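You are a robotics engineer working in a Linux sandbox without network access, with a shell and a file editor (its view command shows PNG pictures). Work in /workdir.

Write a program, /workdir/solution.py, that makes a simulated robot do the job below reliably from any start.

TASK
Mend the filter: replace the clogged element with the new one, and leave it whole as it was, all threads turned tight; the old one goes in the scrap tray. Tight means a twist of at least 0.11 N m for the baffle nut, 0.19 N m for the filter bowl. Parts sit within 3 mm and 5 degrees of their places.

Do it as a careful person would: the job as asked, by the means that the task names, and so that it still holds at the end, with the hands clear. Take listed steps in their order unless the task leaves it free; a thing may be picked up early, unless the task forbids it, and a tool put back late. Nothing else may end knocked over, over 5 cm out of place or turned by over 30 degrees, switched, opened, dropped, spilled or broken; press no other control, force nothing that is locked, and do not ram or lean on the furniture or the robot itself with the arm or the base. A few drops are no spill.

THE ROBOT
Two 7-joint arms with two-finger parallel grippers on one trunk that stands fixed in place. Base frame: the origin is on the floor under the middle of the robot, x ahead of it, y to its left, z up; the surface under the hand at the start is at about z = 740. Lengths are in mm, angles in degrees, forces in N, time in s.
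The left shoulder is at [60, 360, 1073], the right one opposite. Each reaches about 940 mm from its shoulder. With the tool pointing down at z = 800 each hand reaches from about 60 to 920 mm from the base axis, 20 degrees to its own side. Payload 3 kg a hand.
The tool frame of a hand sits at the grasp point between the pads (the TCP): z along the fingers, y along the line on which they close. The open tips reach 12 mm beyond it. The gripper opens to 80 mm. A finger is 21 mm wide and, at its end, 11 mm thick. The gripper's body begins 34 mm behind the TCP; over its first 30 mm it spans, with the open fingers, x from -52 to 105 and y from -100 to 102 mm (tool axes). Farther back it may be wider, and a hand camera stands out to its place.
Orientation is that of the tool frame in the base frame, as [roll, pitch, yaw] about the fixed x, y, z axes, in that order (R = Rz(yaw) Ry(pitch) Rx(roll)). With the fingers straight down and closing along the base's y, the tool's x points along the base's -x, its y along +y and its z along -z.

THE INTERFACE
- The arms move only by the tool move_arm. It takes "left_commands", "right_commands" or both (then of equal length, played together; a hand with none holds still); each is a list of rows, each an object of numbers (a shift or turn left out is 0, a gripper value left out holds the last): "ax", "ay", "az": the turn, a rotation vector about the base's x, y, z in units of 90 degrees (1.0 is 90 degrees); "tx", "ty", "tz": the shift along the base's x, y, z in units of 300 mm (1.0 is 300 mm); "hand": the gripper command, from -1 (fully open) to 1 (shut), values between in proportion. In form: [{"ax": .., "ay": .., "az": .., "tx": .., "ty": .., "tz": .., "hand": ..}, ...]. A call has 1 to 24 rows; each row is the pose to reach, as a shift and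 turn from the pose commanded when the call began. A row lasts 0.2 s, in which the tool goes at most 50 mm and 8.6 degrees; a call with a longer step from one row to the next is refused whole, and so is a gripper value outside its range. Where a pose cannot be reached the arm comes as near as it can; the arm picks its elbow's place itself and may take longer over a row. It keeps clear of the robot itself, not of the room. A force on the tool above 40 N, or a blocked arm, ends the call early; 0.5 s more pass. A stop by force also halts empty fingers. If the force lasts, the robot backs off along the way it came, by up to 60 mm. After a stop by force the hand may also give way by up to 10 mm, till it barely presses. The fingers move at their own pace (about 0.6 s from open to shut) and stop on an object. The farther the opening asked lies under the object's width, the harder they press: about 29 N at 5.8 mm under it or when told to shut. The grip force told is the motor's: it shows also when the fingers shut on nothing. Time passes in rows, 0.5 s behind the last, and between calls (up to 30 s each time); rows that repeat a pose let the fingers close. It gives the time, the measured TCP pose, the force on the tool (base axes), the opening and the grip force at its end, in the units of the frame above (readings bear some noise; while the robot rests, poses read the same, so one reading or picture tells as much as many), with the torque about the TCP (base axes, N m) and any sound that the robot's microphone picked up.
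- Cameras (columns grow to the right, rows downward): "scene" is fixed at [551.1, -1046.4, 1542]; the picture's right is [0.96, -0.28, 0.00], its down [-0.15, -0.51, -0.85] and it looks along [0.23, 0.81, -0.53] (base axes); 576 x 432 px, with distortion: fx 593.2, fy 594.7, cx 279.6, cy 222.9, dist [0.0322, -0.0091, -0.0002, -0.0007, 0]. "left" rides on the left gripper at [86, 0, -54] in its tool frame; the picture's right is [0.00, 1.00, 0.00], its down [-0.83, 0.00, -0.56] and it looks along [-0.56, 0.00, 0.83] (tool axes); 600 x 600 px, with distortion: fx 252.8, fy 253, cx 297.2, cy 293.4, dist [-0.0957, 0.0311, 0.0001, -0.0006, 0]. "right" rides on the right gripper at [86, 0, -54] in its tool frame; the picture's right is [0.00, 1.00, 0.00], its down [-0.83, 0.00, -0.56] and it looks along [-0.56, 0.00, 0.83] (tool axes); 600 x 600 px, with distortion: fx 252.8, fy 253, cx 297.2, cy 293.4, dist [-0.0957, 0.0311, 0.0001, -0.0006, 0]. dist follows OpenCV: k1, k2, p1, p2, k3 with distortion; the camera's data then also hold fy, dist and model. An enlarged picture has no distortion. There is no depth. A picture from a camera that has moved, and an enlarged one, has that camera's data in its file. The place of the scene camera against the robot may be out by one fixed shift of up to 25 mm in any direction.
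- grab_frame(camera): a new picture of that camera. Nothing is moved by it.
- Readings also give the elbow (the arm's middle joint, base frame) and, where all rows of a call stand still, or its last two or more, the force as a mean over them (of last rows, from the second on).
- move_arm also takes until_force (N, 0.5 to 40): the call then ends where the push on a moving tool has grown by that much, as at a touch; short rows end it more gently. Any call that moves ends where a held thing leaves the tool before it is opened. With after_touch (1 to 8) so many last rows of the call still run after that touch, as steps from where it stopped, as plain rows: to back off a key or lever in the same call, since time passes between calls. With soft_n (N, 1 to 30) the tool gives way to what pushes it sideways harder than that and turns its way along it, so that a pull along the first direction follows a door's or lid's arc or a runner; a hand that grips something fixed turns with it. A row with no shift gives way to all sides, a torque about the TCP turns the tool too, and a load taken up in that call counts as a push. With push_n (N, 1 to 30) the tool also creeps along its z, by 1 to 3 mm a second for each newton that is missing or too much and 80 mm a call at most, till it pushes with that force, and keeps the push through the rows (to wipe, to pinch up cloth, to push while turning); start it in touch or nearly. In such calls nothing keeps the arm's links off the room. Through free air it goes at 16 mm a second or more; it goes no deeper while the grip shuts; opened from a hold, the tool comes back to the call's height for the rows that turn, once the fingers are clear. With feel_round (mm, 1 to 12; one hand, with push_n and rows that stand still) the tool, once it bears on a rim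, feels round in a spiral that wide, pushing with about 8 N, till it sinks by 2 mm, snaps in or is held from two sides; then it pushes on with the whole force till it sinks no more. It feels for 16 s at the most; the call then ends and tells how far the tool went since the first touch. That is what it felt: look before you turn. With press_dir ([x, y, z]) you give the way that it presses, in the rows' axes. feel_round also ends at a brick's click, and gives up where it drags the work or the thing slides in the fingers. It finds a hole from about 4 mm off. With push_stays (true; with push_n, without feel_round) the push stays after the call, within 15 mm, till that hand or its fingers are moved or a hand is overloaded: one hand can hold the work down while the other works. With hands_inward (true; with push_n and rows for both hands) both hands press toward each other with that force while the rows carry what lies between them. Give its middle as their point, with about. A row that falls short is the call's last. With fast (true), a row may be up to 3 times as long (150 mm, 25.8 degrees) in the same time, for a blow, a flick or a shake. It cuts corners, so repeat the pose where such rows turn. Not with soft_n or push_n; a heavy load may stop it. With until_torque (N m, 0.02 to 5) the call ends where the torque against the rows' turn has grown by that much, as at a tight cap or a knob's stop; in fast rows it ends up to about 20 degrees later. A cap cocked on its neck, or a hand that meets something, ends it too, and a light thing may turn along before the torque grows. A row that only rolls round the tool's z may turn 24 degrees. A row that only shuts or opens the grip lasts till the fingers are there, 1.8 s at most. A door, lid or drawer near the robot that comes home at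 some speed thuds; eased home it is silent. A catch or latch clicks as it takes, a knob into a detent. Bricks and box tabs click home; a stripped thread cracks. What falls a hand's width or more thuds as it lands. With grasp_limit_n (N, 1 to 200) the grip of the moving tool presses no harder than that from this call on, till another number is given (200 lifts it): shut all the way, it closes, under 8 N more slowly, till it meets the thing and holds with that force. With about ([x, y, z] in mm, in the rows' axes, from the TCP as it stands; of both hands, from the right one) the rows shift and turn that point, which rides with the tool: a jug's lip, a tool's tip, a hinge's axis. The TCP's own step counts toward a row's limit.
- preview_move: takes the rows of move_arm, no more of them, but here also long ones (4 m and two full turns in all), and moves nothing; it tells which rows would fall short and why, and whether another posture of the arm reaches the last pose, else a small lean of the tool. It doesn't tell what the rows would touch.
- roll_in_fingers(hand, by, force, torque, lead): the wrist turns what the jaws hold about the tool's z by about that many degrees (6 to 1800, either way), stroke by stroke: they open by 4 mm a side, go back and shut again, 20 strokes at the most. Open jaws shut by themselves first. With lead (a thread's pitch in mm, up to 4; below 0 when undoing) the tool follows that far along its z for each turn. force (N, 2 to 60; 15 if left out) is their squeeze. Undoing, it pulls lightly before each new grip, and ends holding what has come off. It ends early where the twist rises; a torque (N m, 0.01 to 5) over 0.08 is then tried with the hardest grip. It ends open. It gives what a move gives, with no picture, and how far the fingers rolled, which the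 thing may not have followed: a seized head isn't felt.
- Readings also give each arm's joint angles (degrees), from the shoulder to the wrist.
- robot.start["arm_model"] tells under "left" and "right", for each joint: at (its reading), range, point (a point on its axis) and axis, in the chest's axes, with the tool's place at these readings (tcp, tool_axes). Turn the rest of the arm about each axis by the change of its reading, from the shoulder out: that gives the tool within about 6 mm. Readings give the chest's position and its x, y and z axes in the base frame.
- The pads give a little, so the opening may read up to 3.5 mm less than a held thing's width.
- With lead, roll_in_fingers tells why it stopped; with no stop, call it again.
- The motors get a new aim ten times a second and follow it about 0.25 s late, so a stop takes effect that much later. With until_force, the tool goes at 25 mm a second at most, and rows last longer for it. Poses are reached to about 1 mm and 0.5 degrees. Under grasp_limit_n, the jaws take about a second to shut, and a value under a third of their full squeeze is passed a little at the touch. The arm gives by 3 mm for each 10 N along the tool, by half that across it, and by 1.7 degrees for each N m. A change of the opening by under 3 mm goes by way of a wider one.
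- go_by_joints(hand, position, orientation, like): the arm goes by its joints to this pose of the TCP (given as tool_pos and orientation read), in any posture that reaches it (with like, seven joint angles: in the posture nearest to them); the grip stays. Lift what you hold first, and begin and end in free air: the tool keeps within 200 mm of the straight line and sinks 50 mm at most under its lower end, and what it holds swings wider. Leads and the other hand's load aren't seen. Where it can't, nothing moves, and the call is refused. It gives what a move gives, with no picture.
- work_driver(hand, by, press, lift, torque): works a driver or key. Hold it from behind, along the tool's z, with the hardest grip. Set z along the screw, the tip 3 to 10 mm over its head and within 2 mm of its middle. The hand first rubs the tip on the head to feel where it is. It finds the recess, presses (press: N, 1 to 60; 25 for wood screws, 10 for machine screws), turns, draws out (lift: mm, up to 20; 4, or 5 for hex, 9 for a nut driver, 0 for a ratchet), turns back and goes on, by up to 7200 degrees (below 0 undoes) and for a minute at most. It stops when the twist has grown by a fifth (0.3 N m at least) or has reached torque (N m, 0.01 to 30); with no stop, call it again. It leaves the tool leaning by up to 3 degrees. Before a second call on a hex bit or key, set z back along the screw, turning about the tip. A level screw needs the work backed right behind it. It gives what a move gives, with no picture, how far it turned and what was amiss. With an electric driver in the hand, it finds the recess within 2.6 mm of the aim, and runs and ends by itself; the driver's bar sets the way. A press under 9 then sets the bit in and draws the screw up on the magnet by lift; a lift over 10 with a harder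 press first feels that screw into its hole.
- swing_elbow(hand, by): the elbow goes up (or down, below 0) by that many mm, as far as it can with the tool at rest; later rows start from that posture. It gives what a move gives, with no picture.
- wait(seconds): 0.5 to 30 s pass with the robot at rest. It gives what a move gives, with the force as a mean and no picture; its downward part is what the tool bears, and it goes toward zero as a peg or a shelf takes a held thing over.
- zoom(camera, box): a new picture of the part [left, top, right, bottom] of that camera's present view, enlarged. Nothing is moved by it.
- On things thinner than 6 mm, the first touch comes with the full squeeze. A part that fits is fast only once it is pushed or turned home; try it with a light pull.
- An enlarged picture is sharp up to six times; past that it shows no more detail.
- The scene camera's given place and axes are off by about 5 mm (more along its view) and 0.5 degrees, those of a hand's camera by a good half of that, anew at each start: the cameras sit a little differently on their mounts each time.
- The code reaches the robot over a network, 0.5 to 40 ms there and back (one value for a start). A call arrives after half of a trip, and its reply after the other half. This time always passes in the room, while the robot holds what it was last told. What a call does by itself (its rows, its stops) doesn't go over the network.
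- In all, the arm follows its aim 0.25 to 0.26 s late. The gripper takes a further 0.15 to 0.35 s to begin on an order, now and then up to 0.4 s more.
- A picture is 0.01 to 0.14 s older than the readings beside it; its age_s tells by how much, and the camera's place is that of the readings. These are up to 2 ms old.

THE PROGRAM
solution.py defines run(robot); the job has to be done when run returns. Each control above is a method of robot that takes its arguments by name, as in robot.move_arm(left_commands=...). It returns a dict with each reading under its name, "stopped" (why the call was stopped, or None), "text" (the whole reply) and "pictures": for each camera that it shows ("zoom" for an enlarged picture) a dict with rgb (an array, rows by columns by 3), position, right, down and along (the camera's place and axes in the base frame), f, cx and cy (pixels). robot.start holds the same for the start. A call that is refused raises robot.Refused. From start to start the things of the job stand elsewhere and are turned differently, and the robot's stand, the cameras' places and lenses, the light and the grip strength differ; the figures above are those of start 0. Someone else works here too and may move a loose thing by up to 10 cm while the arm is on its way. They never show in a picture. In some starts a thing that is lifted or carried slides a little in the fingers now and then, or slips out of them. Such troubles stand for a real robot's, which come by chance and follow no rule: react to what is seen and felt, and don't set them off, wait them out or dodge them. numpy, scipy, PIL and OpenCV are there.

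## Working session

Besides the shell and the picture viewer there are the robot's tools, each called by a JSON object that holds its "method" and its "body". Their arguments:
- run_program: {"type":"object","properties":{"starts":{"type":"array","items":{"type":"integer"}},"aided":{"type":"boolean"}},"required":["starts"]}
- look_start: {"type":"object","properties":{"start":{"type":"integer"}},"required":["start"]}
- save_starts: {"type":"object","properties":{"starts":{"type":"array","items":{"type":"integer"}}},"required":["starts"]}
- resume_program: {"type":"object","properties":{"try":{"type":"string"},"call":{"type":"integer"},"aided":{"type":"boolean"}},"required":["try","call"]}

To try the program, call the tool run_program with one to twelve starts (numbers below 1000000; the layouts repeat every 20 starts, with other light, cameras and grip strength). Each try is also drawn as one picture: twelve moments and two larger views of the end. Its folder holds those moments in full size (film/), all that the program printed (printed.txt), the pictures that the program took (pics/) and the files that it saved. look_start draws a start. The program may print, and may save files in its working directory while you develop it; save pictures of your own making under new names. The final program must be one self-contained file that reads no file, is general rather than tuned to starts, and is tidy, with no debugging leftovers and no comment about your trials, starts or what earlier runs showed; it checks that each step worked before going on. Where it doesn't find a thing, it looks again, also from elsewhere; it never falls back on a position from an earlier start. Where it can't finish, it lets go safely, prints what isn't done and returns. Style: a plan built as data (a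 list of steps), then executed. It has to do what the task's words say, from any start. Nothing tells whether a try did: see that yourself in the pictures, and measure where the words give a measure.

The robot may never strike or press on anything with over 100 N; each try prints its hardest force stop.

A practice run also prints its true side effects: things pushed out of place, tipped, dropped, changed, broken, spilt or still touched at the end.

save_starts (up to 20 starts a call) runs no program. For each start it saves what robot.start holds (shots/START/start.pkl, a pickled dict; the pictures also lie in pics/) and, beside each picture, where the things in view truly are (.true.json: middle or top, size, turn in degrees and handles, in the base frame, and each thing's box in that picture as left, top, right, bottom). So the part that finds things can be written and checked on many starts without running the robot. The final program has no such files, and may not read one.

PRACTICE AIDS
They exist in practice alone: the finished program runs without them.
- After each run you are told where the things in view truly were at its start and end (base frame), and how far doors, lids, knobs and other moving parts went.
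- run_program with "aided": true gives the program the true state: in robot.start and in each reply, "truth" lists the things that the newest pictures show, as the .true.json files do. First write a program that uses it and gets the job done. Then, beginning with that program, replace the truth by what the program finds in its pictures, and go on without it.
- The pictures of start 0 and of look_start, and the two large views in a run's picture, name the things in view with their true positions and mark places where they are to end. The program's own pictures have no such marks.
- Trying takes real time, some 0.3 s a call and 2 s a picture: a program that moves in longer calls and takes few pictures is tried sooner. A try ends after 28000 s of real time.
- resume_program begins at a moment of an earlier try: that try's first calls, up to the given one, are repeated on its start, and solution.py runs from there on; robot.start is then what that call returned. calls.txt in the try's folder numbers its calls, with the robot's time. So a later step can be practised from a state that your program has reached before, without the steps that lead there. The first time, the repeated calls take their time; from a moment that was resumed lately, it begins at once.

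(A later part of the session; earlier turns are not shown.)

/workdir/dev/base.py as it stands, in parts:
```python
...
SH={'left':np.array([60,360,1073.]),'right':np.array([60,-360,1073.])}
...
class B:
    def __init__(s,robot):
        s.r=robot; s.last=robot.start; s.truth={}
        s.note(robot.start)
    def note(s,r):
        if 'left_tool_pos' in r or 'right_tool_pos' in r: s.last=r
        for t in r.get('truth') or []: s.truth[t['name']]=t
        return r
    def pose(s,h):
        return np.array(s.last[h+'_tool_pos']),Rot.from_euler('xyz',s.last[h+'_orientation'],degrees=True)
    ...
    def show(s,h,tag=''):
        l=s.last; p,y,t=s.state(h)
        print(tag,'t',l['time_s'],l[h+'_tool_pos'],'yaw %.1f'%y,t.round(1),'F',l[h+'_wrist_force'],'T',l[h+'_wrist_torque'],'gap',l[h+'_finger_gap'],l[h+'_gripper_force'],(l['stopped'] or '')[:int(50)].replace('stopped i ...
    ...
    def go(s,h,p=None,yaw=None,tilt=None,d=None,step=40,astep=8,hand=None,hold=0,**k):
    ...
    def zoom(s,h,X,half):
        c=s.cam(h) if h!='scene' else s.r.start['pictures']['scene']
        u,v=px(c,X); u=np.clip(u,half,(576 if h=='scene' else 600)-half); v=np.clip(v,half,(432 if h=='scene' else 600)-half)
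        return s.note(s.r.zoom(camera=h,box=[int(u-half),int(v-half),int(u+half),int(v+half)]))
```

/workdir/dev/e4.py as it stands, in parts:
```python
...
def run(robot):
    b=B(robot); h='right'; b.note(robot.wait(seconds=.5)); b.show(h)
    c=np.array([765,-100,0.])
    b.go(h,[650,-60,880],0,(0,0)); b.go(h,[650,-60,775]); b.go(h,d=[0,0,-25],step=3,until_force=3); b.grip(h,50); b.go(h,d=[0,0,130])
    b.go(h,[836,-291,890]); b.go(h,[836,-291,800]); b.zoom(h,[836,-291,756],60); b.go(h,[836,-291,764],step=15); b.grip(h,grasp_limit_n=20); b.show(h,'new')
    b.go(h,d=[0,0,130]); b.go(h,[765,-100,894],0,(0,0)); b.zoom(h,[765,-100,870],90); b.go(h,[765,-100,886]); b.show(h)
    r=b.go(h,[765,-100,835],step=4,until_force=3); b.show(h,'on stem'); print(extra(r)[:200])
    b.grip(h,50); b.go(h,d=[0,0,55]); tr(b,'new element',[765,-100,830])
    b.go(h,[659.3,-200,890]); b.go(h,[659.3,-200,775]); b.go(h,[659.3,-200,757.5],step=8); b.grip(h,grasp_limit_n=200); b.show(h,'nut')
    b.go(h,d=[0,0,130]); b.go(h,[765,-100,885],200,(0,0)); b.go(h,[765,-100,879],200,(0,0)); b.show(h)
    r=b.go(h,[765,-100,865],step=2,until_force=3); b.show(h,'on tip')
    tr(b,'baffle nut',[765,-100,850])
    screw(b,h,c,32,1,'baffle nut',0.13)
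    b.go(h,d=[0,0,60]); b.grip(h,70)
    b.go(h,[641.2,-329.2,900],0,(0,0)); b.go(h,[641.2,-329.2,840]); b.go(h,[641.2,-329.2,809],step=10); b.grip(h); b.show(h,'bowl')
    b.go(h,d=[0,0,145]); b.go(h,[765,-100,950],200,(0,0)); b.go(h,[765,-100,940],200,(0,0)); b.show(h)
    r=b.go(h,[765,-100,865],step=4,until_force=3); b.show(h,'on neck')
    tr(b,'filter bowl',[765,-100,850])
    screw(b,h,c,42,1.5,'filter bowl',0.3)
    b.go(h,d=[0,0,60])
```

{"method": "resume_program", "body": {"try": "runs/006_start0", "call": 204, "aided": true}}

```text
start 0: the program crashed; ended at 278 s after 18 calls; force stops 0; side effects: none; picture: runs/007_start0/film.png
truly, at the start (base frame, mm): new element middle [836.0, -291.0, 756.0], turned 19.0 degrees; baffle nut middle [765.0, -100.0, 856.0], turned -90.0 degrees; filter bowl middle [765.0, -100.0, 852.0], turned -90.0 degrees; clogged element middle [765.0, -100.0, 832.0], turned -90.0 degrees; scrap tray top [805.0, 120.0, 744.0], turned -90.0 degrees
truly, at the end (base frame, mm): new element middle [765.0, -100.0, 832.0], turned 20.0 degrees; baffle nut middle [658.0, -199.0, 748.0], turned -16.0 degrees; filter bowl middle [641.0, -330.0, 790.0], turned -25.0 degrees; clogged element middle [651.0, -59.0, 756.0], turned -80.0 degrees; scrap tray top [805.0, 120.0, 744.0], turned -90.0 degrees; scrap tray middle [805.0, 120.0, 757.0], turned -90.0 degrees; leaflet middle [1034.0, -155.0, 873.0], turned -83.0 degrees
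 t 256.1 [664.8, -101.4, 879.3] yaw -0.1 [  0.1 -40. ] F [0.8, 0.3, -1.3] T [-0.02, 0.0, -0.03] gap 21.9 13.1  
new t 269.9 [836.6, -292.5, 764.2] yaw 0.0 [-0.1  0.1] F [0.6, -0.5, 0.0] T [-0.03, -0.01, 0.02] gap 21.8 18.8  
 t 273.9 [765.7, -101.1, 887.5] yaw 0.0 [ 0.1 -0.2] F [-0.4, -0.6, 0.6] T [0.01, -0.01, 0.03] gap 21.8 18.3  
on stem t 275.8 [766.0, -100.6, 868.7] yaw 0.0 [ 0.1 -0.1] F [0.4, -0.3, -0.4] T [0.0, -0.01, 0.0] gap 21.8 18.9  7 (right hand): the force on the to 
stopped in row 7 (right hand): the force on the tool changed by as much as was asked; the commanded pose now lies on the row's line, as far along as the tool got
Traceback (most recent call last):
  File "solution.py", line 97, in run
    b.grip(h,50); b.go(h,d=[0,0,55]); tr(b,'new element',[765,-100,830])
                                      ~~^^^^^^^^^^^^^^^^^^^^^^^^^^^^^^^^
  File "solution.py", line 74, in tr
    b.zoom('scene',X,40); t=b.truth[name]; print('   truth',t['centre'],t['yaw'],t['tilt'])
    ~~~~~~^^^^^^^^^^^^^^
  File "solution.py", line 70, in zoom
    c=s.cam(h) if h!='scene' else s.r.start['pictures']['scene']
                                  ~~~~~~~~~~~~~~~~~~~~~^^^^^^^^^
KeyError: 'scene'
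```

```bash
cd /workdir; D=$(ls -d runs/* | tail -1); cut -c1-230 $D/printed.txt | head -60
```

```text
 t 256.1 [664.8, -101.4, 879.3] yaw -0.1 [  0.1 -40. ] F [0.8, 0.3, -1.3] T [-0.02, 0.0, -0.03] gap 21.9 13.1  
new t 269.9 [836.6, -292.5, 764.2] yaw 0.0 [-0.1  0.1] F [0.6, -0.5, 0.0] T [-0.03, -0.01, 0.02] gap 21.8 18.8  
 t 273.9 [765.7, -101.1, 887.5] yaw 0.0 [ 0.1 -0.2] F [-0.4, -0.6, 0.6] T [0.01, -0.01, 0.03] gap 21.8 18.3  
on stem t 275.8 [766.0, -100.6, 868.7] yaw 0.0 [ 0.1 -0.1] F [0.4, -0.3, -0.4] T [0.0, -0.01, 0.0] gap 21.8 18.9  7 (right hand): the force on the to 
stopped in row 7 (right hand): the force on the tool changed by as much as was asked; the commanded pose now lies on the row's line, as far along as the tool got
Traceback (most recent call last):
  File "solution.py", line 97, in run
    b.grip(h,50); b.go(h,d=[0,0,55]); tr(b,'new element',[765,-100,830])
                                      ~~^^^^^^^^^^^^^^^^^^^^^^^^^^^^^^^^
  File "solution.py", line 74, in tr
    b.zoom('scene',X,40); t=b.truth[name]; print('   truth',t['centre'],t['yaw'],t['tilt'])
    ~~~~~~^^^^^^^^^^^^^^
  File "solution.py", line 70, in zoom
    c=s.cam(h) if h!='scene' else s.r.start['pictures']['scene']
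                                  ~~~~~~~~~~~~~~~~~~~~~^^^^^^^^^
KeyError: 'scene'
```

```bash
cd /workdir; python3 - <<'EOF'
s=open('dev/base.py').read()
s=s.replace("s.r.start['pictures']['scene']","s.scene")
s=s.replace("        s.note(robot.start)\n","        s.note(robot.start)\n        if 'scene' not in robot.start['pictures']: s.note(robot.wait(seconds=.5))\n        s.scene=robot.start['pictures'].get('scene') or robot.grab_frame(camera='scene')['pictures']['scene']\n")
open('dev/base.py','w').write(s)
s=open('dev/e4.py').read()
s=s.replace("step=4,until_force=3); b.show(h,'on stem')","step=4,until_force=8); b.show(h,'on stem')")
open('dev/e4.py','w').write(s)
EOF
cat dev/base.py dev/e4.py > solution.py
```

```text
(no output)
```

{"method": "resume_program", "body": {"try": "runs/006_start0", "call": 204, "aided": true}}

```text
start 0: the program ran to its end; ended at 465 s after 115 calls; force stops 0; side effects: none; picture: runs/008_start0/film.png
truly, at the start (base frame, mm): new element middle [836.0, -291.0, 756.0], turned 19.0 degrees; baffle nut middle [765.0, -100.0, 856.0], turned -90.0 degrees; filter bowl middle [765.0, -100.0, 852.0], turned -90.0 degrees; clogged element middle [765.0, -100.0, 832.0], turned -90.0 degrees; scrap tray top [805.0, 120.0, 744.0], turned -90.0 degrees
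truly, at the end (base frame, mm): new element middle [765.0, -101.0, 832.0], turned 18.0 degrees; baffle nut middle [765.0, -100.0, 856.0], turned 174.0 degrees; filter bowl middle [765.0, -100.0, 852.0], turned 173.0 degrees; clogged element middle [651.0, -60.0, 756.0], turned -80.0 degrees; scrap tray top [805.0, 120.0, 744.0], turned -90.0 degrees; scrap tray middle [805.0, 120.0, 757.0], turned -90.0 degrees; leaflet middle [1034.0, -155.0, 873.0], turned -83.0 degrees
4] yaw -70.1 [-0.   0.1] F [-3.3, 3.4, 3.6] T [0.01, 0.01, -0.03] gap 29.8 29.1  
      
   truth [765.0, -100.0, 859.0] -176.0 0
turned t 348.0 [765.3, -100.1, 857.2] yaw -70.1 [0.5 0.4] F [-5.3, 1.5, 5.2] T [0.1, -0.03, -0.03] gap 29.6 28.8  
      
   truth [765.0, -100.0, 858.0] -85.0 0
turned t 359.7 [765.0, -100.2, 854.1] yaw -70.5 [ 0.2 -0.2] F [1.0, 3.6, 1.7] T [-0.03, 0.15, 0.04] gap 29.6 28.6  
      
   truth [765.0, -100.0, 857.0] 4.0 0
turned t 371.8 [765.0, -100.0, 850.7] yaw -70.1 [ 0.4 -0.3] F [-2.3, -1.3, 3.5] T [0.0, -0.05, 0.0] gap 30.0 28.7  
      
   truth [765.0, -100.0, 857.0] 94.0 0
turned t 383.1 [765.0, -99.7, 849.5] yaw -70.0 [0.2 0.1] F [-0.1, -0.6, 2.8] T [-0.02, 0.05, 0.12] gap 30.0 29.5  
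      
   truth [765.0, -100.0, 856.0] -176.0 0
turned t 390.1 [765.4, -99.9, 850.1] yaw 196.0 [-0.  -0.2] F [0.8, -0.8, 1.6] T [-0.09, -0.01, 0.06] gap 30.1 28.9  2 (right hand): the torque grew by  
      stopped in row 2 (right hand): the torque grew by the amount asked; the commanded pose is now the measured one
   truth [765.0, -100.0, 856.0] 180.0 0
   194.7 0.14 
   193.3 0.11 
   191.9 0.19 
   190.3 0.22 
   truth [765.0, -100.0, 856.0] 174.0 0
bowl t 405.9 [641.1, -329.6, 808.8] yaw -0.1 [-0.  -0.1] F [-0.5, 0.2, 0.0] T [0.0, 0.0, -0.01] gap 40.3 28.1  
 t 414.2 [764.3, -99.9, 940.7] yaw 200.1 [ 0.2 -0.3] F [-0.1, 0.2, 0.2] T [0.01, 0.01, 0.02] gap 40.7 28.3  
on neck t 418.2 [765.3, -99.8, 878.6] yaw 200.1 [ 0.1 -0.4] F [-0.1, -0.3, -0.3] T [0.03, 0.02, 0.01] gap 40.7 28.0  17 (right hand): the force on the t 
   truth [765.0, -100.0, 857.0] 174.0 0
turned t 423.5 [764.8, -99.6, 877.5] yaw -70.1 [-0.3 -0.1] F [1.8, 0.6, 3.2] T [-0.18, 0.37, 0.05] gap 40.7 28.6  
      
   truth [765.0, -100.0, 855.0] -96.0 0
turned t 435.1 [765.1, -100.5, 876.4] yaw -70.3 [0.1 0. ] F [-2.7, -1.1, 3.6] T [0.03, 0.07, 0.02] gap 41.0 29.3  
      
   truth [765.0, -100.0, 854.0] -6.0 0
turned t 447.2 [764.9, -100.0, 872.6] yaw -70.0 [-0.  -0.2] F [-1.4, -1.9, 3.3] T [-0.03, 0.02, -0.01] gap 40.3 29.1  
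      
   truth [765.0, -100.0, 853.0] 83.0 0
turned t 459.7 [764.6, -99.1, 869.0] yaw -66.2 [0.1 0. ] F [0.4, 0.5, -0.3] T [0.05, -0.04, -0.21] gap 41.3 28.6  23 (right hand): the torque grew by 
      stopped in row 23 (right hand): the torque grew by the amount asked; the commanded pose is now the measured one
   truth [765.0, -100.0, 852.0] 177.0 0
   -66.6 0.26 
   -68.1 0.27 
   -69.7 0.44 
   -70.7 0.57 
   truth [765.0, -100.0, 852.0] 173.0 0
```

```bash
cd /workdir; D=$(ls -d runs/* | tail -1); cut -c1-200 $D/printed.txt | head -48
```

```text
 t 257.2 [664.5, -101.4, 879.3] yaw -0.1 [  0.1 -40. ] F [0.1, -0.2, -0.3] T [-0.02, 0.01, 0.02] gap 22.4 13.3  
new t 270.8 [835.6, -291.4, 763.8] yaw 0.1 [0.2 0. ] F [0.6, -0.4, 0.5] T [0.01, -0.03, 0.04] gap 21.6 18.7  
 t 274.6 [765.7, -99.6, 886.5] yaw -0.1 [-0.1  0.1] F [0.2, -0.4, -0.3] T [0.0, 0.0, 0.0] gap 21.6 18.7  
on stem t 277.9 [764.7, -100.6, 839.6] yaw -0.1 [-0.1  0.2] F [0.2, 1.1, 1.0] T [0.01, 0.0, -0.03] gap 21.6 18.1  13 (right hand): the force on the t 
stopped in row 13 (right hand): the force on the tool changed by as much as was asked; the commanded pose now lies on the row's line, as far along as the tool got
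   truth [765.0, -101.0, 832.0] 18.0 0
nut t 285.7 [659.2, -198.8, 757.3] yaw -0.1 [-0.1  0.2] F [0.7, 0.6, 0.7] T [0.0, -0.02, 0.02] gap 25.4 29.1  
 t 294.2 [765.1, -100.6, 879.8] yaw 200.2 [-0.2 -0.2] F [0.0, 0.0, 0.2] T [-0.01, 0.0, -0.03] gap 25.4 29.0  
on tip t 296.1 [764.5, -100.2, 871.1] yaw 200.2 [-0.1 -0. ] F [0.2, -0.7, 0.4] T [0.03, 0.06, 0.02] gap 25.4 28.7  6 (right hand): the force on the to 
   truth [765.0, -100.0, 862.0] -176.0 0
turned t 301.2 [765.3, -100.4, 870.4] yaw -70.1 [ 0.1 -0.1] F [-1.4, -0.4, 3.6] T [-0.03, 0.02, -0.02] gap 25.4 29.2  
      
   truth [765.0, -100.0, 861.0] -86.0 0
turned t 312.9 [765.1, -99.5, 868.0] yaw -70.4 [0.  0.2] F [-0.3, -0.4, 5.1] T [-0.02, 0.07, -0.03] gap 25.5 28.4  
      
   truth [765.0, -100.0, 860.0] 2.0 0
turned t 324.7 [765.0, -99.7, 864.2] yaw -70.3 [-0.1  0.4] F [-3.1, 2.5, 4.0] T [0.05, -0.03, -0.01] gap 29.7 28.4  
      
   truth [765.0, -100.0, 860.0] 95.0 0
turned t 336.4 [764.8, -99.4, 861.4] yaw -70.1 [-0.   0.1] F [-3.3, 3.4, 3.6] T [0.01, 0.01, -0.03] gap 29.8 29.1  
      
   truth [765.0, -100.0, 859.0] -176.0 0
turned t 348.0 [765.3, -100.1, 857.2] yaw -70.1 [0.5 0.4] F [-5.3, 1.5, 5.2] T [0.1, -0.03, -0.03] gap 29.6 28.8  
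      
   truth [765.0, -100.0, 858.0] -85.0 0
turned t 359.7 [765.0, -100.2, 854.1] yaw -70.5 [ 0.2 -0.2] F [1.0, 3.6, 1.7] T [-0.03, 0.15, 0.04] gap 29.6 28.6  
      
   truth [765.0, -100.0, 857.0] 4.0 0
turned t 371.8 [765.0, -100.0, 850.7] yaw -70.1 [ 0.4 -0.3] F [-2.3, -1.3, 3.5] T [0.0, -0.05, 0.0] gap 30.0 28.7  
      
   truth [765.0, -100.0, 857.0] 94.0 0
turned t 383.1 [765.0, -99.7, 849.5] yaw -70.0 [0.2 0.1] F [-0.1, -0.6, 2.8] T [-0.02, 0.05, 0.12] gap 30.0 29.5  
      
   truth [765.0, -100.0, 856.0] -176.0 0
turned t 390.1 [765.4, -99.9, 850.1] yaw 196.0 [-0.  -0.2] F [0.8, -0.8, 1.6] T [-0.09, -0.01, 0.06] gap 30.1 28.9  2 (right hand): the torque grew by  
      stopped in row 2 (right hand): the torque grew by the amount asked; the commanded pose is now the measured one
   truth [765.0, -100.0, 856.0] 180.0 0
   194.7 0.14 
   193.3 0.11 
   191.9 0.19 
   190.3 0.22 
   truth [765.0, -100.0, 856.0] 174.0 0
bowl t 405.9 [641.1, -329.6, 808.8] yaw -0.1 [-0.  -0.1] F [-0.5, 0.2, 0.0] T [0.0, 0.0, -0.01] gap 40.3 28.1  
 t 414.2 [764.3, -99.9, 940.7] yaw 200.1 [ 0.2 -0.3] F [-0.1, 0.2, 0.2] T [0.01, 0.01, 0.02] gap 40.7 28.3  
on neck t 418.2 [765.3, -99.8, 878.6] yaw 200.1 [ 0.1 -0.4] F [-0.1, -0.3, -0.3] T [0.03, 0.02, 0.01] gap 40.7 28.0  17 (right hand): the force on the t 
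   truth [765.0, -100.0, 857.0] 174.0 0
turned t 423.5 [764.8, -99.6, 877.5] yaw -70.1 [-0.3 -0.1] F [1.8, 0.6, 3.2] T [-0.18, 0.37, 0.05] gap 40.7 28.6  
      
```

```bash
cd /workdir
python3 -c "
import pickle,numpy as np
from PIL import Image
ims=[pickle.load(open(f'shots/{s}/start.pkl','rb'))['pictures']['right']['rgb'][120:520] for s in range(20)]
Image.fromarray(np.vstack([np.hstack(ims[i*4:i*4+4]) for i in range(5)])).resize((1920,1600),Image.LANCZOS).save('pics/z.png')"
```

```text
(no output)
```

View /workdir/pics/z.png

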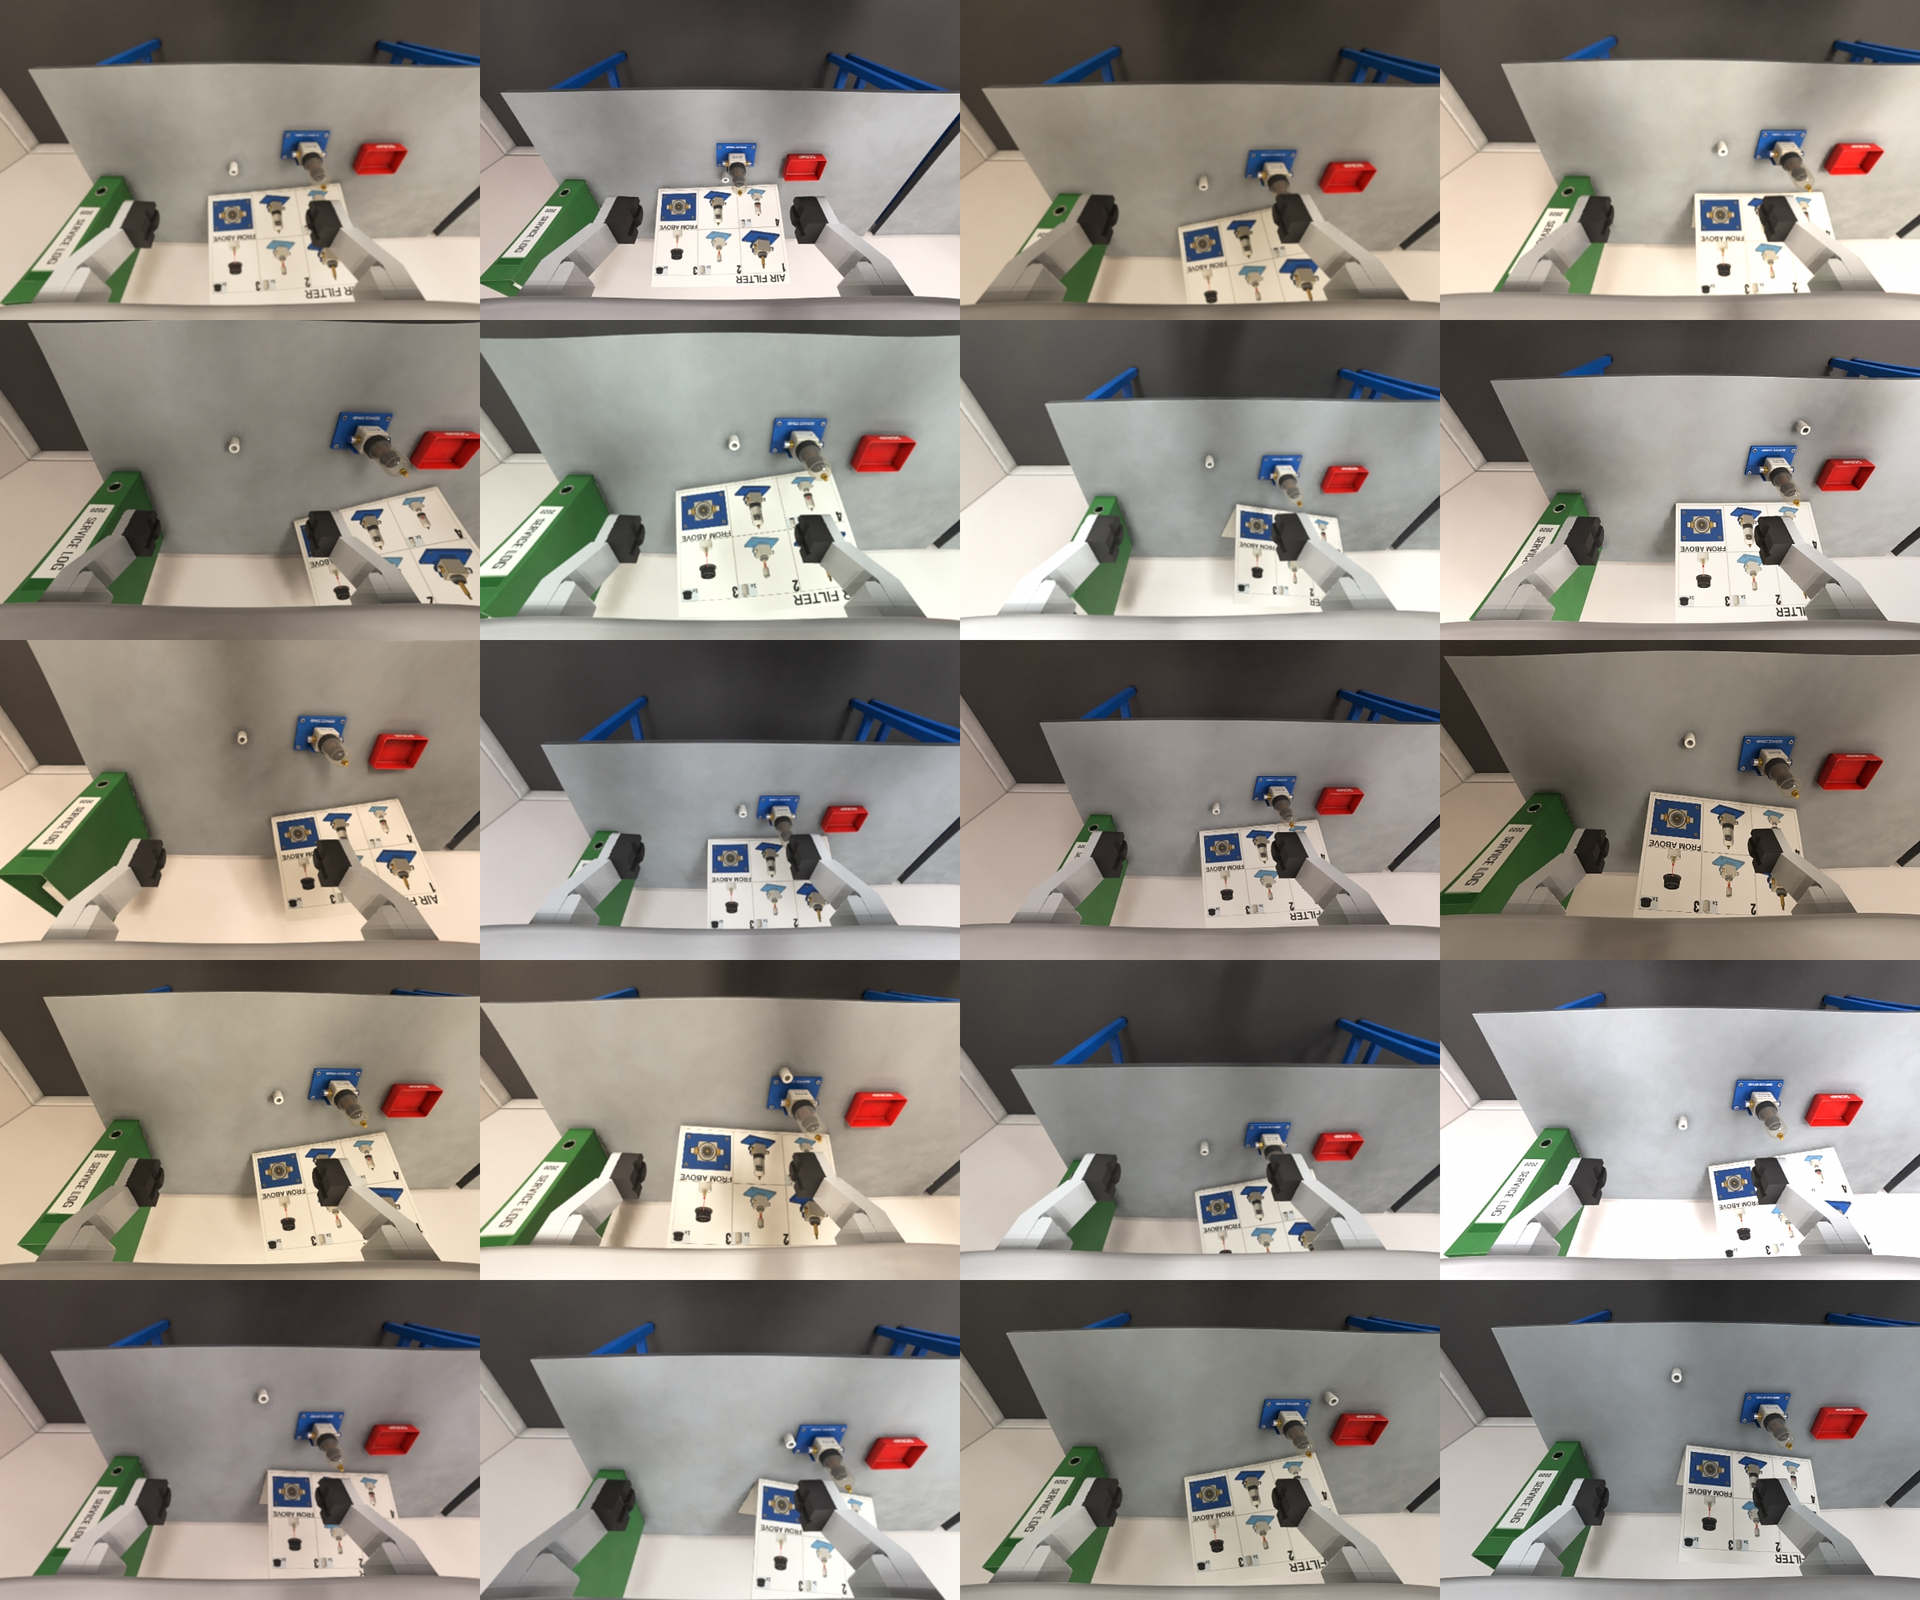

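```bash
cd /workdir; cat > dev/e5.py <<'EOF'
import pickle
def run(robot):
    b=B(robot); out=[]
    def keep(tag,h,r):
        p=list(r['pictures'].values())[0]
        out.append(dict(tag=tag,hand=h,pic=p,pos=b.last[h+'_tool_pos'],ori=b.last[h+'_orientation'],gap=b.last[h+'_finger_gap'],truth=dict(b.truth)))
    for h,s in (('left',1),('right',-1)):
        b.go(h,[660,200*s,1020],0,(0,0))
    for h in ('left','right'): keep('survey',h,b.note(robot.grab_frame(camera=h)))
    c=np.array(b.truth['filter bowl']['centre'])
    W='left' if c[1]>-20 else 'right'; O='right' if W=='left' else 'left'
    sg={'left':1,'right':-1}
    b.go(O,[520,400*sg[O],1020])
    for yaw,z in ((-60,990),(0,935),(90,935),(180,935)):
        b.go(W,[c[0],c[1],z],-sg[W]*yaw,(0,0),hold=1); b.show(W)
        keep('calib',W,b.zoom(W,[c[0],c[1],800],110))
    b.go(W,[c[0]-30,c[1],960],0,(0,0)); b.go(W,[c[0]-90,c[1],930],0,(0,-22),hold=1); b.show(W)
    keep('calib',W,b.zoom(W,[c[0],c[1],815],120))
    b.go(W,[520,400*sg[W],1020],0,(0,0))
    e=np.array(b.truth['new element']['centre'])
    for h in (O,):
        d=c[:2]-SH[h][:2]; L=np.linalg.norm(d); az=np.degrees(np.arctan2(d[1],d[0]))
        q=SH[h][:2]+d/L*min(L,780)
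        b.go(h,[q[0],q[1],935],az,(0,0),hold=1); b.show(h)
        keep('calib',h,b.zoom(h,[c[0],c[1],800],110))
        if h=='left': b.go(h,[520,400*sg[h],1020],0,(0,0))
    h='right'
    d=e[:2]-SH[h][:2]; L=np.linalg.norm(d); az=np.degrees(np.arctan2(d[1],d[0]))
    q=SH[h][:2]+d/L*min(L,780)
    b.go(h,[q[0],q[1],935],az,(0,0),hold=1); keep('element',h,b.zoom(h,e,50))
    if np.linalg.norm(e[:2]-c[:2])>170:
        b.go(h,[q[0],q[1],820],az,(0,0),hold=1); keep('element',h,b.zoom(h,e,55))
        b.zoom('scene',b.pose(h)[0]+[0,0,60],90)
    pickle.dump(out,open('views.pkl','wb'))
EOF
cat dev/base.py dev/e5.py > solution.py
```

```text
(no output)
```

{"method": "run_program", "body": {"starts": [1,2,4,8,13,15,17,18], "aided": true}}

```text
start 1: the program ran to its end; ended at 36 s after 22 calls; force stops 0; side effects: none; picture: runs/009_start1/film.png
truly, at the start (base frame, mm): new element middle [847.0, -281.0, 756.0], turned -88.0 degrees; baffle nut middle [765.0, -250.0, 856.0], turned -90.0 degrees; filter bowl middle [765.0, -250.0, 852.0], turned -90.0 degrees; clogged element middle [765.0, -250.0, 832.0], turned -90.0 degrees; scrap tray top [805.0, -30.0, 744.0], turned -90.0 degrees
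truly, at the end (base frame, mm): new element middle [847.0, -281.0, 756.0], turned -88.0 degrees; baffle nut middle [765.0, -250.0, 856.0], turned -90.0 degrees; filter bowl middle [765.0, -250.0, 852.0], turned -90.0 degrees; clogged element middle [765.0, -250.0, 832.0], turned -90.0 degrees; scrap tray top [805.0, -30.0, 744.0], turned -90.0 degrees; leaflet middle [1003.0, -302.0, 873.0], turned -86.0 degrees; scrap tray middle [805.0, -30.0, 757.0], turned -90.0 degrees
 t 8.9 [765.8, -248.6, 991.0] yaw -60.0 [0.1 0.3] F [-0.3, -0.7, -0.9] T [-0.01, -0.01, 0.01] gap 80.0 0.0  
 t 11.3 [765.6, -249.7, 934.4] yaw 0.0 [ 0.2 -0.3] F [-1.1, 0.3, -0.9] T [0.05, 0.04, 0.01] gap 80.0 0.0  
 t 14.6 [765.3, -251.5, 935.6] yaw 90.0 [ 0.  -0.2] F [0.3, 1.3, -0.4] T [-0.03, 0.02, -0.04] gap 80.0 0.2  
 t 17.8 [765.0, -250.3, 935.3] yaw 179.9 [-0.2 -0.2] F [0.3, 0.3, 0.4] T [-0.01, -0.01, -0.03] gap 80.0 0.0  
 t 24.3 [674.9, -249.2, 928.5] yaw 0.3 [ -0.1 -22.1] F [-0.2, 0.6, 0.2] T [0.01, 0.03, 0.0] gap 80.0 0.0  
 t 29.8 [651.8, -148.3, 936.8] yaw -41.0 [-0.1 -0. ] F [0.2, -0.3, -0.6] T [0.0, 0.0, 0.01] gap 80.1 0.0

start 2: the program ran to its end; ended at 32 s after 24 calls; force stops 0; side effects: none; picture: runs/009_start2/film.png
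truly, at the start (base frame, mm): new element middle [818.0, -172.0, 756.0], turned -26.0 degrees; baffle nut middle [765.0, 0.0, 856.0], turned -90.0 degrees; filter bowl middle [765.0, 0.0, 852.0], turned -90.0 degrees; clogged element middle [765.0, 0.0, 832.0], turned -90.0 degrees; scrap tray top [805.0, 220.0, 744.0], turned -90.0 degrees
truly, at the end (base frame, mm): new element middle [818.0, -172.0, 756.0], turned -26.0 degrees; baffle nut middle [765.0, 0.0, 856.0], turned -90.0 degrees; filter bowl middle [765.0, 0.0, 852.0], turned -90.0 degrees; clogged element middle [765.0, 0.0, 832.0], turned -90.0 degrees; scrap tray top [805.0, 220.0, 744.0], turned -90.0 degrees; leaflet middle [1068.0, -25.0, 873.0], turned -71.0 degrees; scrap tray middle [805.0, 220.0, 757.0], turned -90.0 degrees
 t 7.7 [762.4, -2.1, 990.5] yaw 59.8 [ 0.1 -0.2] F [-0.2, 0.6, 0.8] T [-0.01, 0.01, 0.01] gap 80.1 0.1  
 t 10.1 [765.1, 1.4, 935.1] yaw 0.3 [0.2 0.3] F [0.2, -0.3, -0.6] T [0.01, 0.0, 0.02] gap 80.1 0.1  
 t 13.2 [765.9, -0.1, 934.6] yaw -90.2 [-0.3  0.2] F [-0.2, 0.2, 0.6] T [-0.02, 0.0, 0.02] gap 80.1 0.1  
 t 16.4 [764.7, 0.9, 935.8] yaw -180.0 [-0.2 -0.2] F [-0.5, 0.4, -0.4] T [0.01, 0.03, 0.04] gap 80.1 0.1  
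 t 22.8 [675.7, -1.7, 929.9] yaw 0.1 [  0.  -21.8] F [0.2, -0.4, -0.6] T [-0.01, -0.01, -0.02] gap 80.1 0.0  
 t 28.9 [754.9, -4.3, 931.8] yaw 26.9 [-0.   0.1] F [0.3, -0.5, 0.5] T [-0.04, 0.02, -0.01] gap 79.9 0.1

start 4: the program ran to its end; ended at 32 s after 24 calls; force stops 0; side effects: none; picture: runs/009_start4/film.png
truly, at the start (base frame, mm): new element middle [795.0, -237.0, 756.0], turned -141.0 degrees; baffle nut middle [765.0, 50.0, 856.0], turned -90.0 degrees; filter bowl middle [765.0, 50.0, 852.0], turned -90.0 degrees; clogged element middle [765.0, 50.0, 832.0], turned -90.0 degrees; scrap tray top [805.0, 270.0, 744.0], turned -90.0 degrees; scrap tray middle [805.0, 270.0, 757.0], turned -90.0 degrees
truly, at the end (base frame, mm): new element middle [795.0, -237.0, 756.0], turned -141.0 degrees; baffle nut middle [765.0, 50.0, 856.0], turned -90.0 degrees; filter bowl middle [765.0, 50.0, 852.0], turned -90.0 degrees; clogged element middle [765.0, 50.0, 832.0], turned -90.0 degrees; scrap tray top [805.0, 270.0, 744.0], turned -90.0 degrees; ring binder middle [1025.0, -520.0, 899.0], turned -90.0 degrees; scrap tray middle [805.0, 270.0, 757.0], turned -90.0 degrees
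 t 6.6 [765.8, 47.6, 988.6] yaw 59.9 [-0.1  0.2] F [0.3, -0.4, 0.3] T [0.03, 0.02, 0.01] gap 80.0 0.2  
 t 9.0 [764.0, 51.4, 936.2] yaw 0.0 [-0.1 -0. ] F [-0.2, -0.1, -0.3] T [0.0, -0.02, 0.0] gap 80.0 0.1  
 t 12.1 [764.8, 50.3, 934.5] yaw -90.0 [-0.3  0. ] F [0.0, -0.7, 0.7] T [-0.03, 0.0, -0.02] gap 80.0 0.0  
 t 15.3 [765.1, 49.1, 935.4] yaw -179.9 [ 0.  -0.1] F [0.6, -0.7, 0.5] T [0.02, 0.01, 0.01] gap 80.0 0.1  
 t 21.8 [674.9, 50.7, 930.1] yaw -0.1 [  0.3 -22.1] F [0.3, -0.1, -0.4] T [0.02, 0.01, -0.02] gap 80.0 0.1  
 t 27.8 [732.2, 32.5, 933.9] yaw 30.3 [-0.2 -0.1] F [-0.3, 0.6, -0.4] T [0.0, -0.03, 0.02] gap 80.2 0.2

start 8: the program ran to its end; ended at 32 s after 24 calls; force stops 0; side effects: none; picture: runs/009_start8/film.png
truly, at the start (base frame, mm): new element middle [773.0, -197.0, 756.0], turned -153.0 degrees; baffle nut middle [765.0, 0.0, 856.0], turned -90.0 degrees; filter bowl middle [765.0, 0.0, 852.0], turned -90.0 degrees; clogged element middle [765.0, 0.0, 832.0], turned -90.0 degrees; scrap tray top [805.0, 220.0, 744.0], turned -90.0 degrees; scrap tray middle [805.0, 220.0, 757.0], turned -90.0 degrees
truly, at the end (base frame, mm): new element middle [773.0, -197.0, 756.0], turned -153.0 degrees; baffle nut middle [765.0, 0.0, 856.0], turned -90.0 degrees; filter bowl middle [765.0, 0.0, 852.0], turned -90.0 degrees; clogged element middle [765.0, 0.0, 832.0], turned -90.0 degrees; scrap tray top [805.0, 220.0, 744.0], turned -90.0 degrees; scrap tray middle [805.0, 220.0, 757.0], turned -90.0 degrees; ring binder middle [1025.0, -570.0, 899.0], turned -90.0 degrees
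 t 7.1 [765.0, -4.5, 990.0] yaw 60.3 [-0.   0.1] F [-0.5, -1.0, -0.6] T [0.01, -0.03, -0.02] gap 80.0 0.0  
 t 9.5 [763.4, 2.0, 935.7] yaw -0.4 [-0.3  0. ] F [0.5, -0.2, -0.6] T [0.01, -0.03, -0.01] gap 80.0 0.1  
 t 12.7 [766.8, -0.4, 934.9] yaw -89.9 [ 0.1 -0.2] F [0.1, 0.3, 0.1] T [0.02, 0.0, 0.02] gap 80.0 0.0  
 t 15.9 [764.8, 0.6, 934.7] yaw -180.0 [0. 0.] F [0.7, 0.0, -0.5] T [-0.02, 0.02, -0.04] gap 80.0 0.1  
 t 22.4 [675.1, -0.8, 928.6] yaw -0.3 [  0.1 -22.1] F [-0.4, 0.2, 0.6] T [0.0, -0.05, 0.01] gap 80.0 0.1  
 t 28.3 [757.2, -5.2, 934.6] yaw 27.0 [-0.1 -0. ] F [0.3, -0.1, 0.0] T [0.04, 0.01, 0.0] gap 80.1 0.0

start 13: the program ran to its end; ended at 36 s after 22 calls; force stops 0; side effects: none; picture: runs/009_start13/film.png
truly, at the start (base frame, mm): new element middle [708.0, -184.0, 756.0], turned 170.0 degrees; baffle nut middle [765.0, -150.0, 856.0], turned -90.0 degrees; filter bowl middle [765.0, -150.0, 852.0], turned -90.0 degrees; clogged element middle [765.0, -150.0, 832.0], turned -90.0 degrees; scrap tray top [805.0, 70.0, 744.0], turned -90.0 degrees; scrap tray middle [805.0, 70.0, 757.0], turned -90.0 degrees
truly, at the end (base frame, mm): new element middle [708.0, -184.0, 756.0], turned 170.0 degrees; baffle nut middle [765.0, -150.0, 856.0], turned -90.0 degrees; filter bowl middle [765.0, -150.0, 852.0], turned -90.0 degrees; clogged element middle [765.0, -150.0, 832.0], turned -90.0 degrees; scrap tray top [805.0, 70.0, 744.0], turned -90.0 degrees; leaflet middle [981.0, -233.0, 873.0], turned -95.0 degrees; scrap tray middle [805.0, 70.0, 757.0], turned -90.0 degrees
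 t 8.6 [765.1, -148.9, 988.9] yaw -59.7 [-0.1  0.1] F [-0.1, -0.2, 1.1] T [-0.02, 0.01, -0.03] gap 79.9 0.1  
 t 10.9 [765.4, -149.9, 935.9] yaw -0.2 [-0.1 -0.1] F [-0.7, 0.1, -0.2] T [0.0, 0.0, -0.03] gap 79.9 0.1  
 t 14.1 [766.5, -149.2, 934.6] yaw 90.1 [-0.1 -0. ] F [-0.2, 0.5, 0.4] T [-0.01, -0.02, 0.01] gap 79.9 0.0  
 t 17.3 [764.7, -151.2, 935.2] yaw 179.9 [-0.2  0.2] F [-0.8, -0.3, 0.2] T [0.01, -0.03, -0.03] gap 79.9 0.1  
 t 23.8 [673.7, -149.0, 931.6] yaw 0.2 [  0.1 -21.9] F [-0.5, -0.4, -0.3] T [0.0, 0.03, 0.02] gap 79.9 0.0  
 t 29.8 [690.1, -98.7, 935.2] yaw -36.0 [0.1 0.2] F [0.3, 0.1, -0.3] T [-0.02, 0.0, 0.0] gap 80.2 0.1

start 15: the program ran to its end; ended at 36 s after 25 calls; force stops 0; side effects: none; picture: runs/009_start15/film.png
truly, at the start (base frame, mm): new element middle [847.0, -242.0, 756.0], turned 175.0 degrees; baffle nut middle [765.0, -50.0, 856.0], turned -90.0 degrees; filter bowl middle [765.0, -50.0, 852.0], turned -90.0 degrees; clogged element middle [765.0, -50.0, 832.0], turned -90.0 degrees; scrap tray top [805.0, 170.0, 744.0], turned -90.0 degrees
truly, at the end (base frame, mm): new element middle [847.0, -242.0, 756.0], turned 175.0 degrees; baffle nut middle [765.0, -50.0, 856.0], turned -90.0 degrees; filter bowl middle [765.0, -50.0, 852.0], turned -90.0 degrees; clogged element middle [765.0, -50.0, 832.0], turned -90.0 degrees; scrap tray top [805.0, 170.0, 744.0], turned -90.0 degrees; leaflet middle [1105.0, 72.0, 873.0], turned -79.0 degrees; scrap tray middle [805.0, 170.0, 757.0], turned -90.0 degrees; ring binder middle [1025.0, -620.0, 899.0], turned -90.0 degrees
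 t 7.4 [764.3, -48.4, 991.4] yaw -59.9 [-0.2 -0. ] F [0.4, 0.0, -0.5] T [0.03, -0.04, 0.0] gap 79.8 0.1  
 t 9.7 [765.2, -49.1, 934.9] yaw -0.1 [0.4 0.4] F [0.4, -0.8, 0.5] T [0.0, -0.03, 0.0] gap 79.8 0.0  
 t 12.9 [764.7, -52.0, 935.5] yaw 89.8 [ 0.1 -0.5] F [0.0, 0.1, -0.3] T [0.0, -0.02, 0.02] gap 79.8 0.1  
 t 16.1 [765.2, -49.4, 934.5] yaw 180.2 [-0.   0.2] F [-0.2, -0.6, -0.4] T [-0.01, 0.04, -0.01] gap 79.8 0.0  
 t 22.6 [674.3, -51.0, 929.2] yaw -0.0 [ -0. -22.] F [-0.5, 0.3, -0.3] T [-0.01, -0.01, -0.01] gap 79.8 0.0  
 t 28.4 [736.3, -33.7, 934.0] yaw -30.1 [-0.1  0.3] F [-1.1, 0.6, 0.2] T [0.0, -0.05, 0.01] gap 80.2 0.0

start 17: the program ran to its end; ended at 29 s after 21 calls; force stops 0; side effects: none; picture: runs/009_start17/film.png
truly, at the start (base frame, mm): new element middle [758.0, -33.0, 756.0], turned 99.0 degrees; baffle nut middle [765.0, 50.0, 856.0], turned -90.0 degrees; filter bowl middle [765.0, 50.0, 852.0], turned -90.0 degrees; clogged element middle [765.0, 50.0, 832.0], turned -90.0 degrees; scrap tray top [805.0, 270.0, 744.0], turned -90.0 degrees; scrap tray middle [805.0, 270.0, 757.0], turned -90.0 degrees
truly, at the end (base frame, mm): new element middle [758.0, -33.0, 756.0], turned 99.0 degrees; baffle nut middle [765.0, 50.0, 856.0], turned -90.0 degrees; filter bowl middle [765.0, 50.0, 852.0], turned -90.0 degrees; clogged element middle [765.0, 50.0, 832.0], turned -90.0 degrees; scrap tray top [805.0, 270.0, 744.0], turned -90.0 degrees; leaflet middle [1061.0, 88.0, 873.0], turned -106.0 degrees; scrap tray middle [805.0, 270.0, 757.0], turned -90.0 degrees
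 t 6.8 [765.0, 50.2, 989.4] yaw 60.1 [0.1 0.2] F [0.3, 0.5, -0.3] T [0.0, -0.04, -0.01] gap 79.7 0.0  
 t 9.1 [766.1, 49.5, 935.2] yaw -0.3 [-0.2 -0.1] F [-0.4, -0.1, 0.0] T [0.02, 0.0, -0.01] gap 79.7 0.0  
 t 12.2 [763.7, 50.6, 935.2] yaw -90.0 [ 0.1 -0.1] F [0.1, -0.8, 0.5] T [-0.01, 0.01, 0.01] gap 79.7 0.1  
 t 15.4 [765.5, 49.6, 935.7] yaw -179.8 [ 0.3 -0.1] F [0.0, 0.3, -0.5] T [0.0, -0.02, 0.02] gap 79.7 0.0  
 t 21.8 [674.3, 50.5, 929.4] yaw -0.1 [ -0.  -21.9] F [0.0, 0.3, -0.1] T [0.01, -0.02, -0.01] gap 79.7 0.0  
 t 27.8 [732.8, 33.5, 936.8] yaw 30.0 [0.2 0.1] F [-0.2, 0.3, 0.3] T [0.0, 0.03, -0.02] gap 79.9 0.0

start 18: the program ran to its end; ended at 37 s after 22 calls; force stops 0; side effects: none; picture: runs/009_start18/film.png
truly, at the start (base frame, mm): new element middle [709.0, 2.0, 756.0], turned 62.0 degrees; baffle nut middle [765.0, -100.0, 856.0], turned -90.0 degrees; filter bowl middle [765.0, -100.0, 852.0], turned -90.0 degrees; clogged element middle [765.0, -100.0, 832.0], turned -90.0 degrees; scrap tray top [805.0, 120.0, 744.0], turned -90.0 degrees; scrap tray middle [805.0, 120.0, 757.0], turned -90.0 degrees
truly, at the end (base frame, mm): new element middle [709.0, 2.0, 756.0], turned 62.0 degrees; baffle nut middle [765.0, -100.0, 856.0], turned -90.0 degrees; filter bowl middle [765.0, -100.0, 852.0], turned -90.0 degrees; clogged element middle [765.0, -100.0, 832.0], turned -90.0 degrees; scrap tray top [805.0, 120.0, 744.0], turned -90.0 degrees; scrap tray middle [805.0, 120.0, 757.0], turned -90.0 degrees; leaflet middle [1049.0, -145.0, 873.0], turned -75.0 degrees
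 t 8.9 [764.6, -98.5, 990.5] yaw -59.8 [-0.2  0.1] F [0.0, 0.3, -0.1] T [0.0, -0.05, 0.03] gap 79.8 0.1  
 t 11.2 [764.1, -101.8, 932.4] yaw -0.1 [0.  0.1] F [0.6, 0.6, 0.5] T [0.03, 0.0, -0.02] gap 79.8 0.1  
 t 14.3 [765.1, -100.0, 934.4] yaw 89.8 [-0.1  0.5] F [0.9, 1.1, 0.0] T [0.02, -0.02, 0.01] gap 79.8 0.1  
 t 17.4 [764.1, -99.7, 936.0] yaw 180.1 [0.1 0.1] F [0.0, 0.2, 0.8] T [0.0, -0.02, 0.03] gap 79.8 0.0  
 t 23.9 [675.0, -99.0, 930.0] yaw 0.1 [  0.  -22.2] F [0.0, -0.5, -0.2] T [0.02, -0.02, 0.0] gap 79.8 0.1  
 t 30.3 [714.3, -67.8, 931.3] yaw -33.1 [0.2 0.1] F [0.3, 0.0, -0.9] T [-0.02, 0.01, -0.02] gap 80.0 0.1
```

```bash
cd /workdir; ls runs/*/views.pkl; D=$(ls -d runs/* | tail -1); cut -c1-100 $D/printed.txt
```

```text
runs/009_start1/views.pkl
runs/009_start13/views.pkl
runs/009_start15/views.pkl
runs/009_start17/views.pkl
runs/009_start18/views.pkl
runs/009_start2/views.pkl
runs/009_start4/views.pkl
runs/009_start8/views.pkl
 t 7.1 [765.0, -4.5, 990.0] yaw 60.3 [-0.   0.1] F [-0.5, -1.0, -0.6] T [0.01, -0.03, -0.02] gap 80.
 t 9.5 [763.4, 2.0, 935.7] yaw -0.4 [-0.3  0. ] F [0.5, -0.2, -0.6] T [0.01, -0.03, -0.01] gap 80.0 
 t 12.7 [766.8, -0.4, 934.9] yaw -89.9 [ 0.1 -0.2] F [0.1, 0.3, 0.1] T [0.02, 0.0, 0.02] gap 80.0 0.
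 t 15.9 [764.8, 0.6, 934.7] yaw -180.0 [0. 0.] F [0.7, 0.0, -0.5] T [-0.02, 0.02, -0.04] gap 80.0 0.
 t 22.4 [675.1, -0.8, 928.6] yaw -0.3 [  0.1 -22.1] F [-0.4, 0.2, 0.6] T [0.0, -0.05, 0.01] gap 80.0
 t 28.3 [757.2, -5.2, 934.6] yaw 27.0 [-0.1 -0. ] F [0.3, -0.1, 0.0] T [0.04, 0.01, 0.0] gap 80.1 0.
```

```bash
cd /workdir
python3 -c "
import pickle,numpy as np
from PIL import Image
rows=[]
for s in (1,15,8):
    V=pickle.load(open(f'runs/009_start{s}/views.pkl','rb'))
    ims=[v['pic']['rgb'] for v in V][1:9]
    rows+= [np.hstack(ims[:4]),np.hstack(ims[4:8])]
Image.fromarray(np.vstack(rows[:4])).resize((1600,1600),Image.LANCZOS).save('pics/z.png')
"; ls runs/009_start15/pics/*.png | tail -3
```

```text
runs/009_start15/pics/027_zoom.png
runs/009_start15/pics/029_zoom.png
runs/009_start15/pics/030_zoom.png
```

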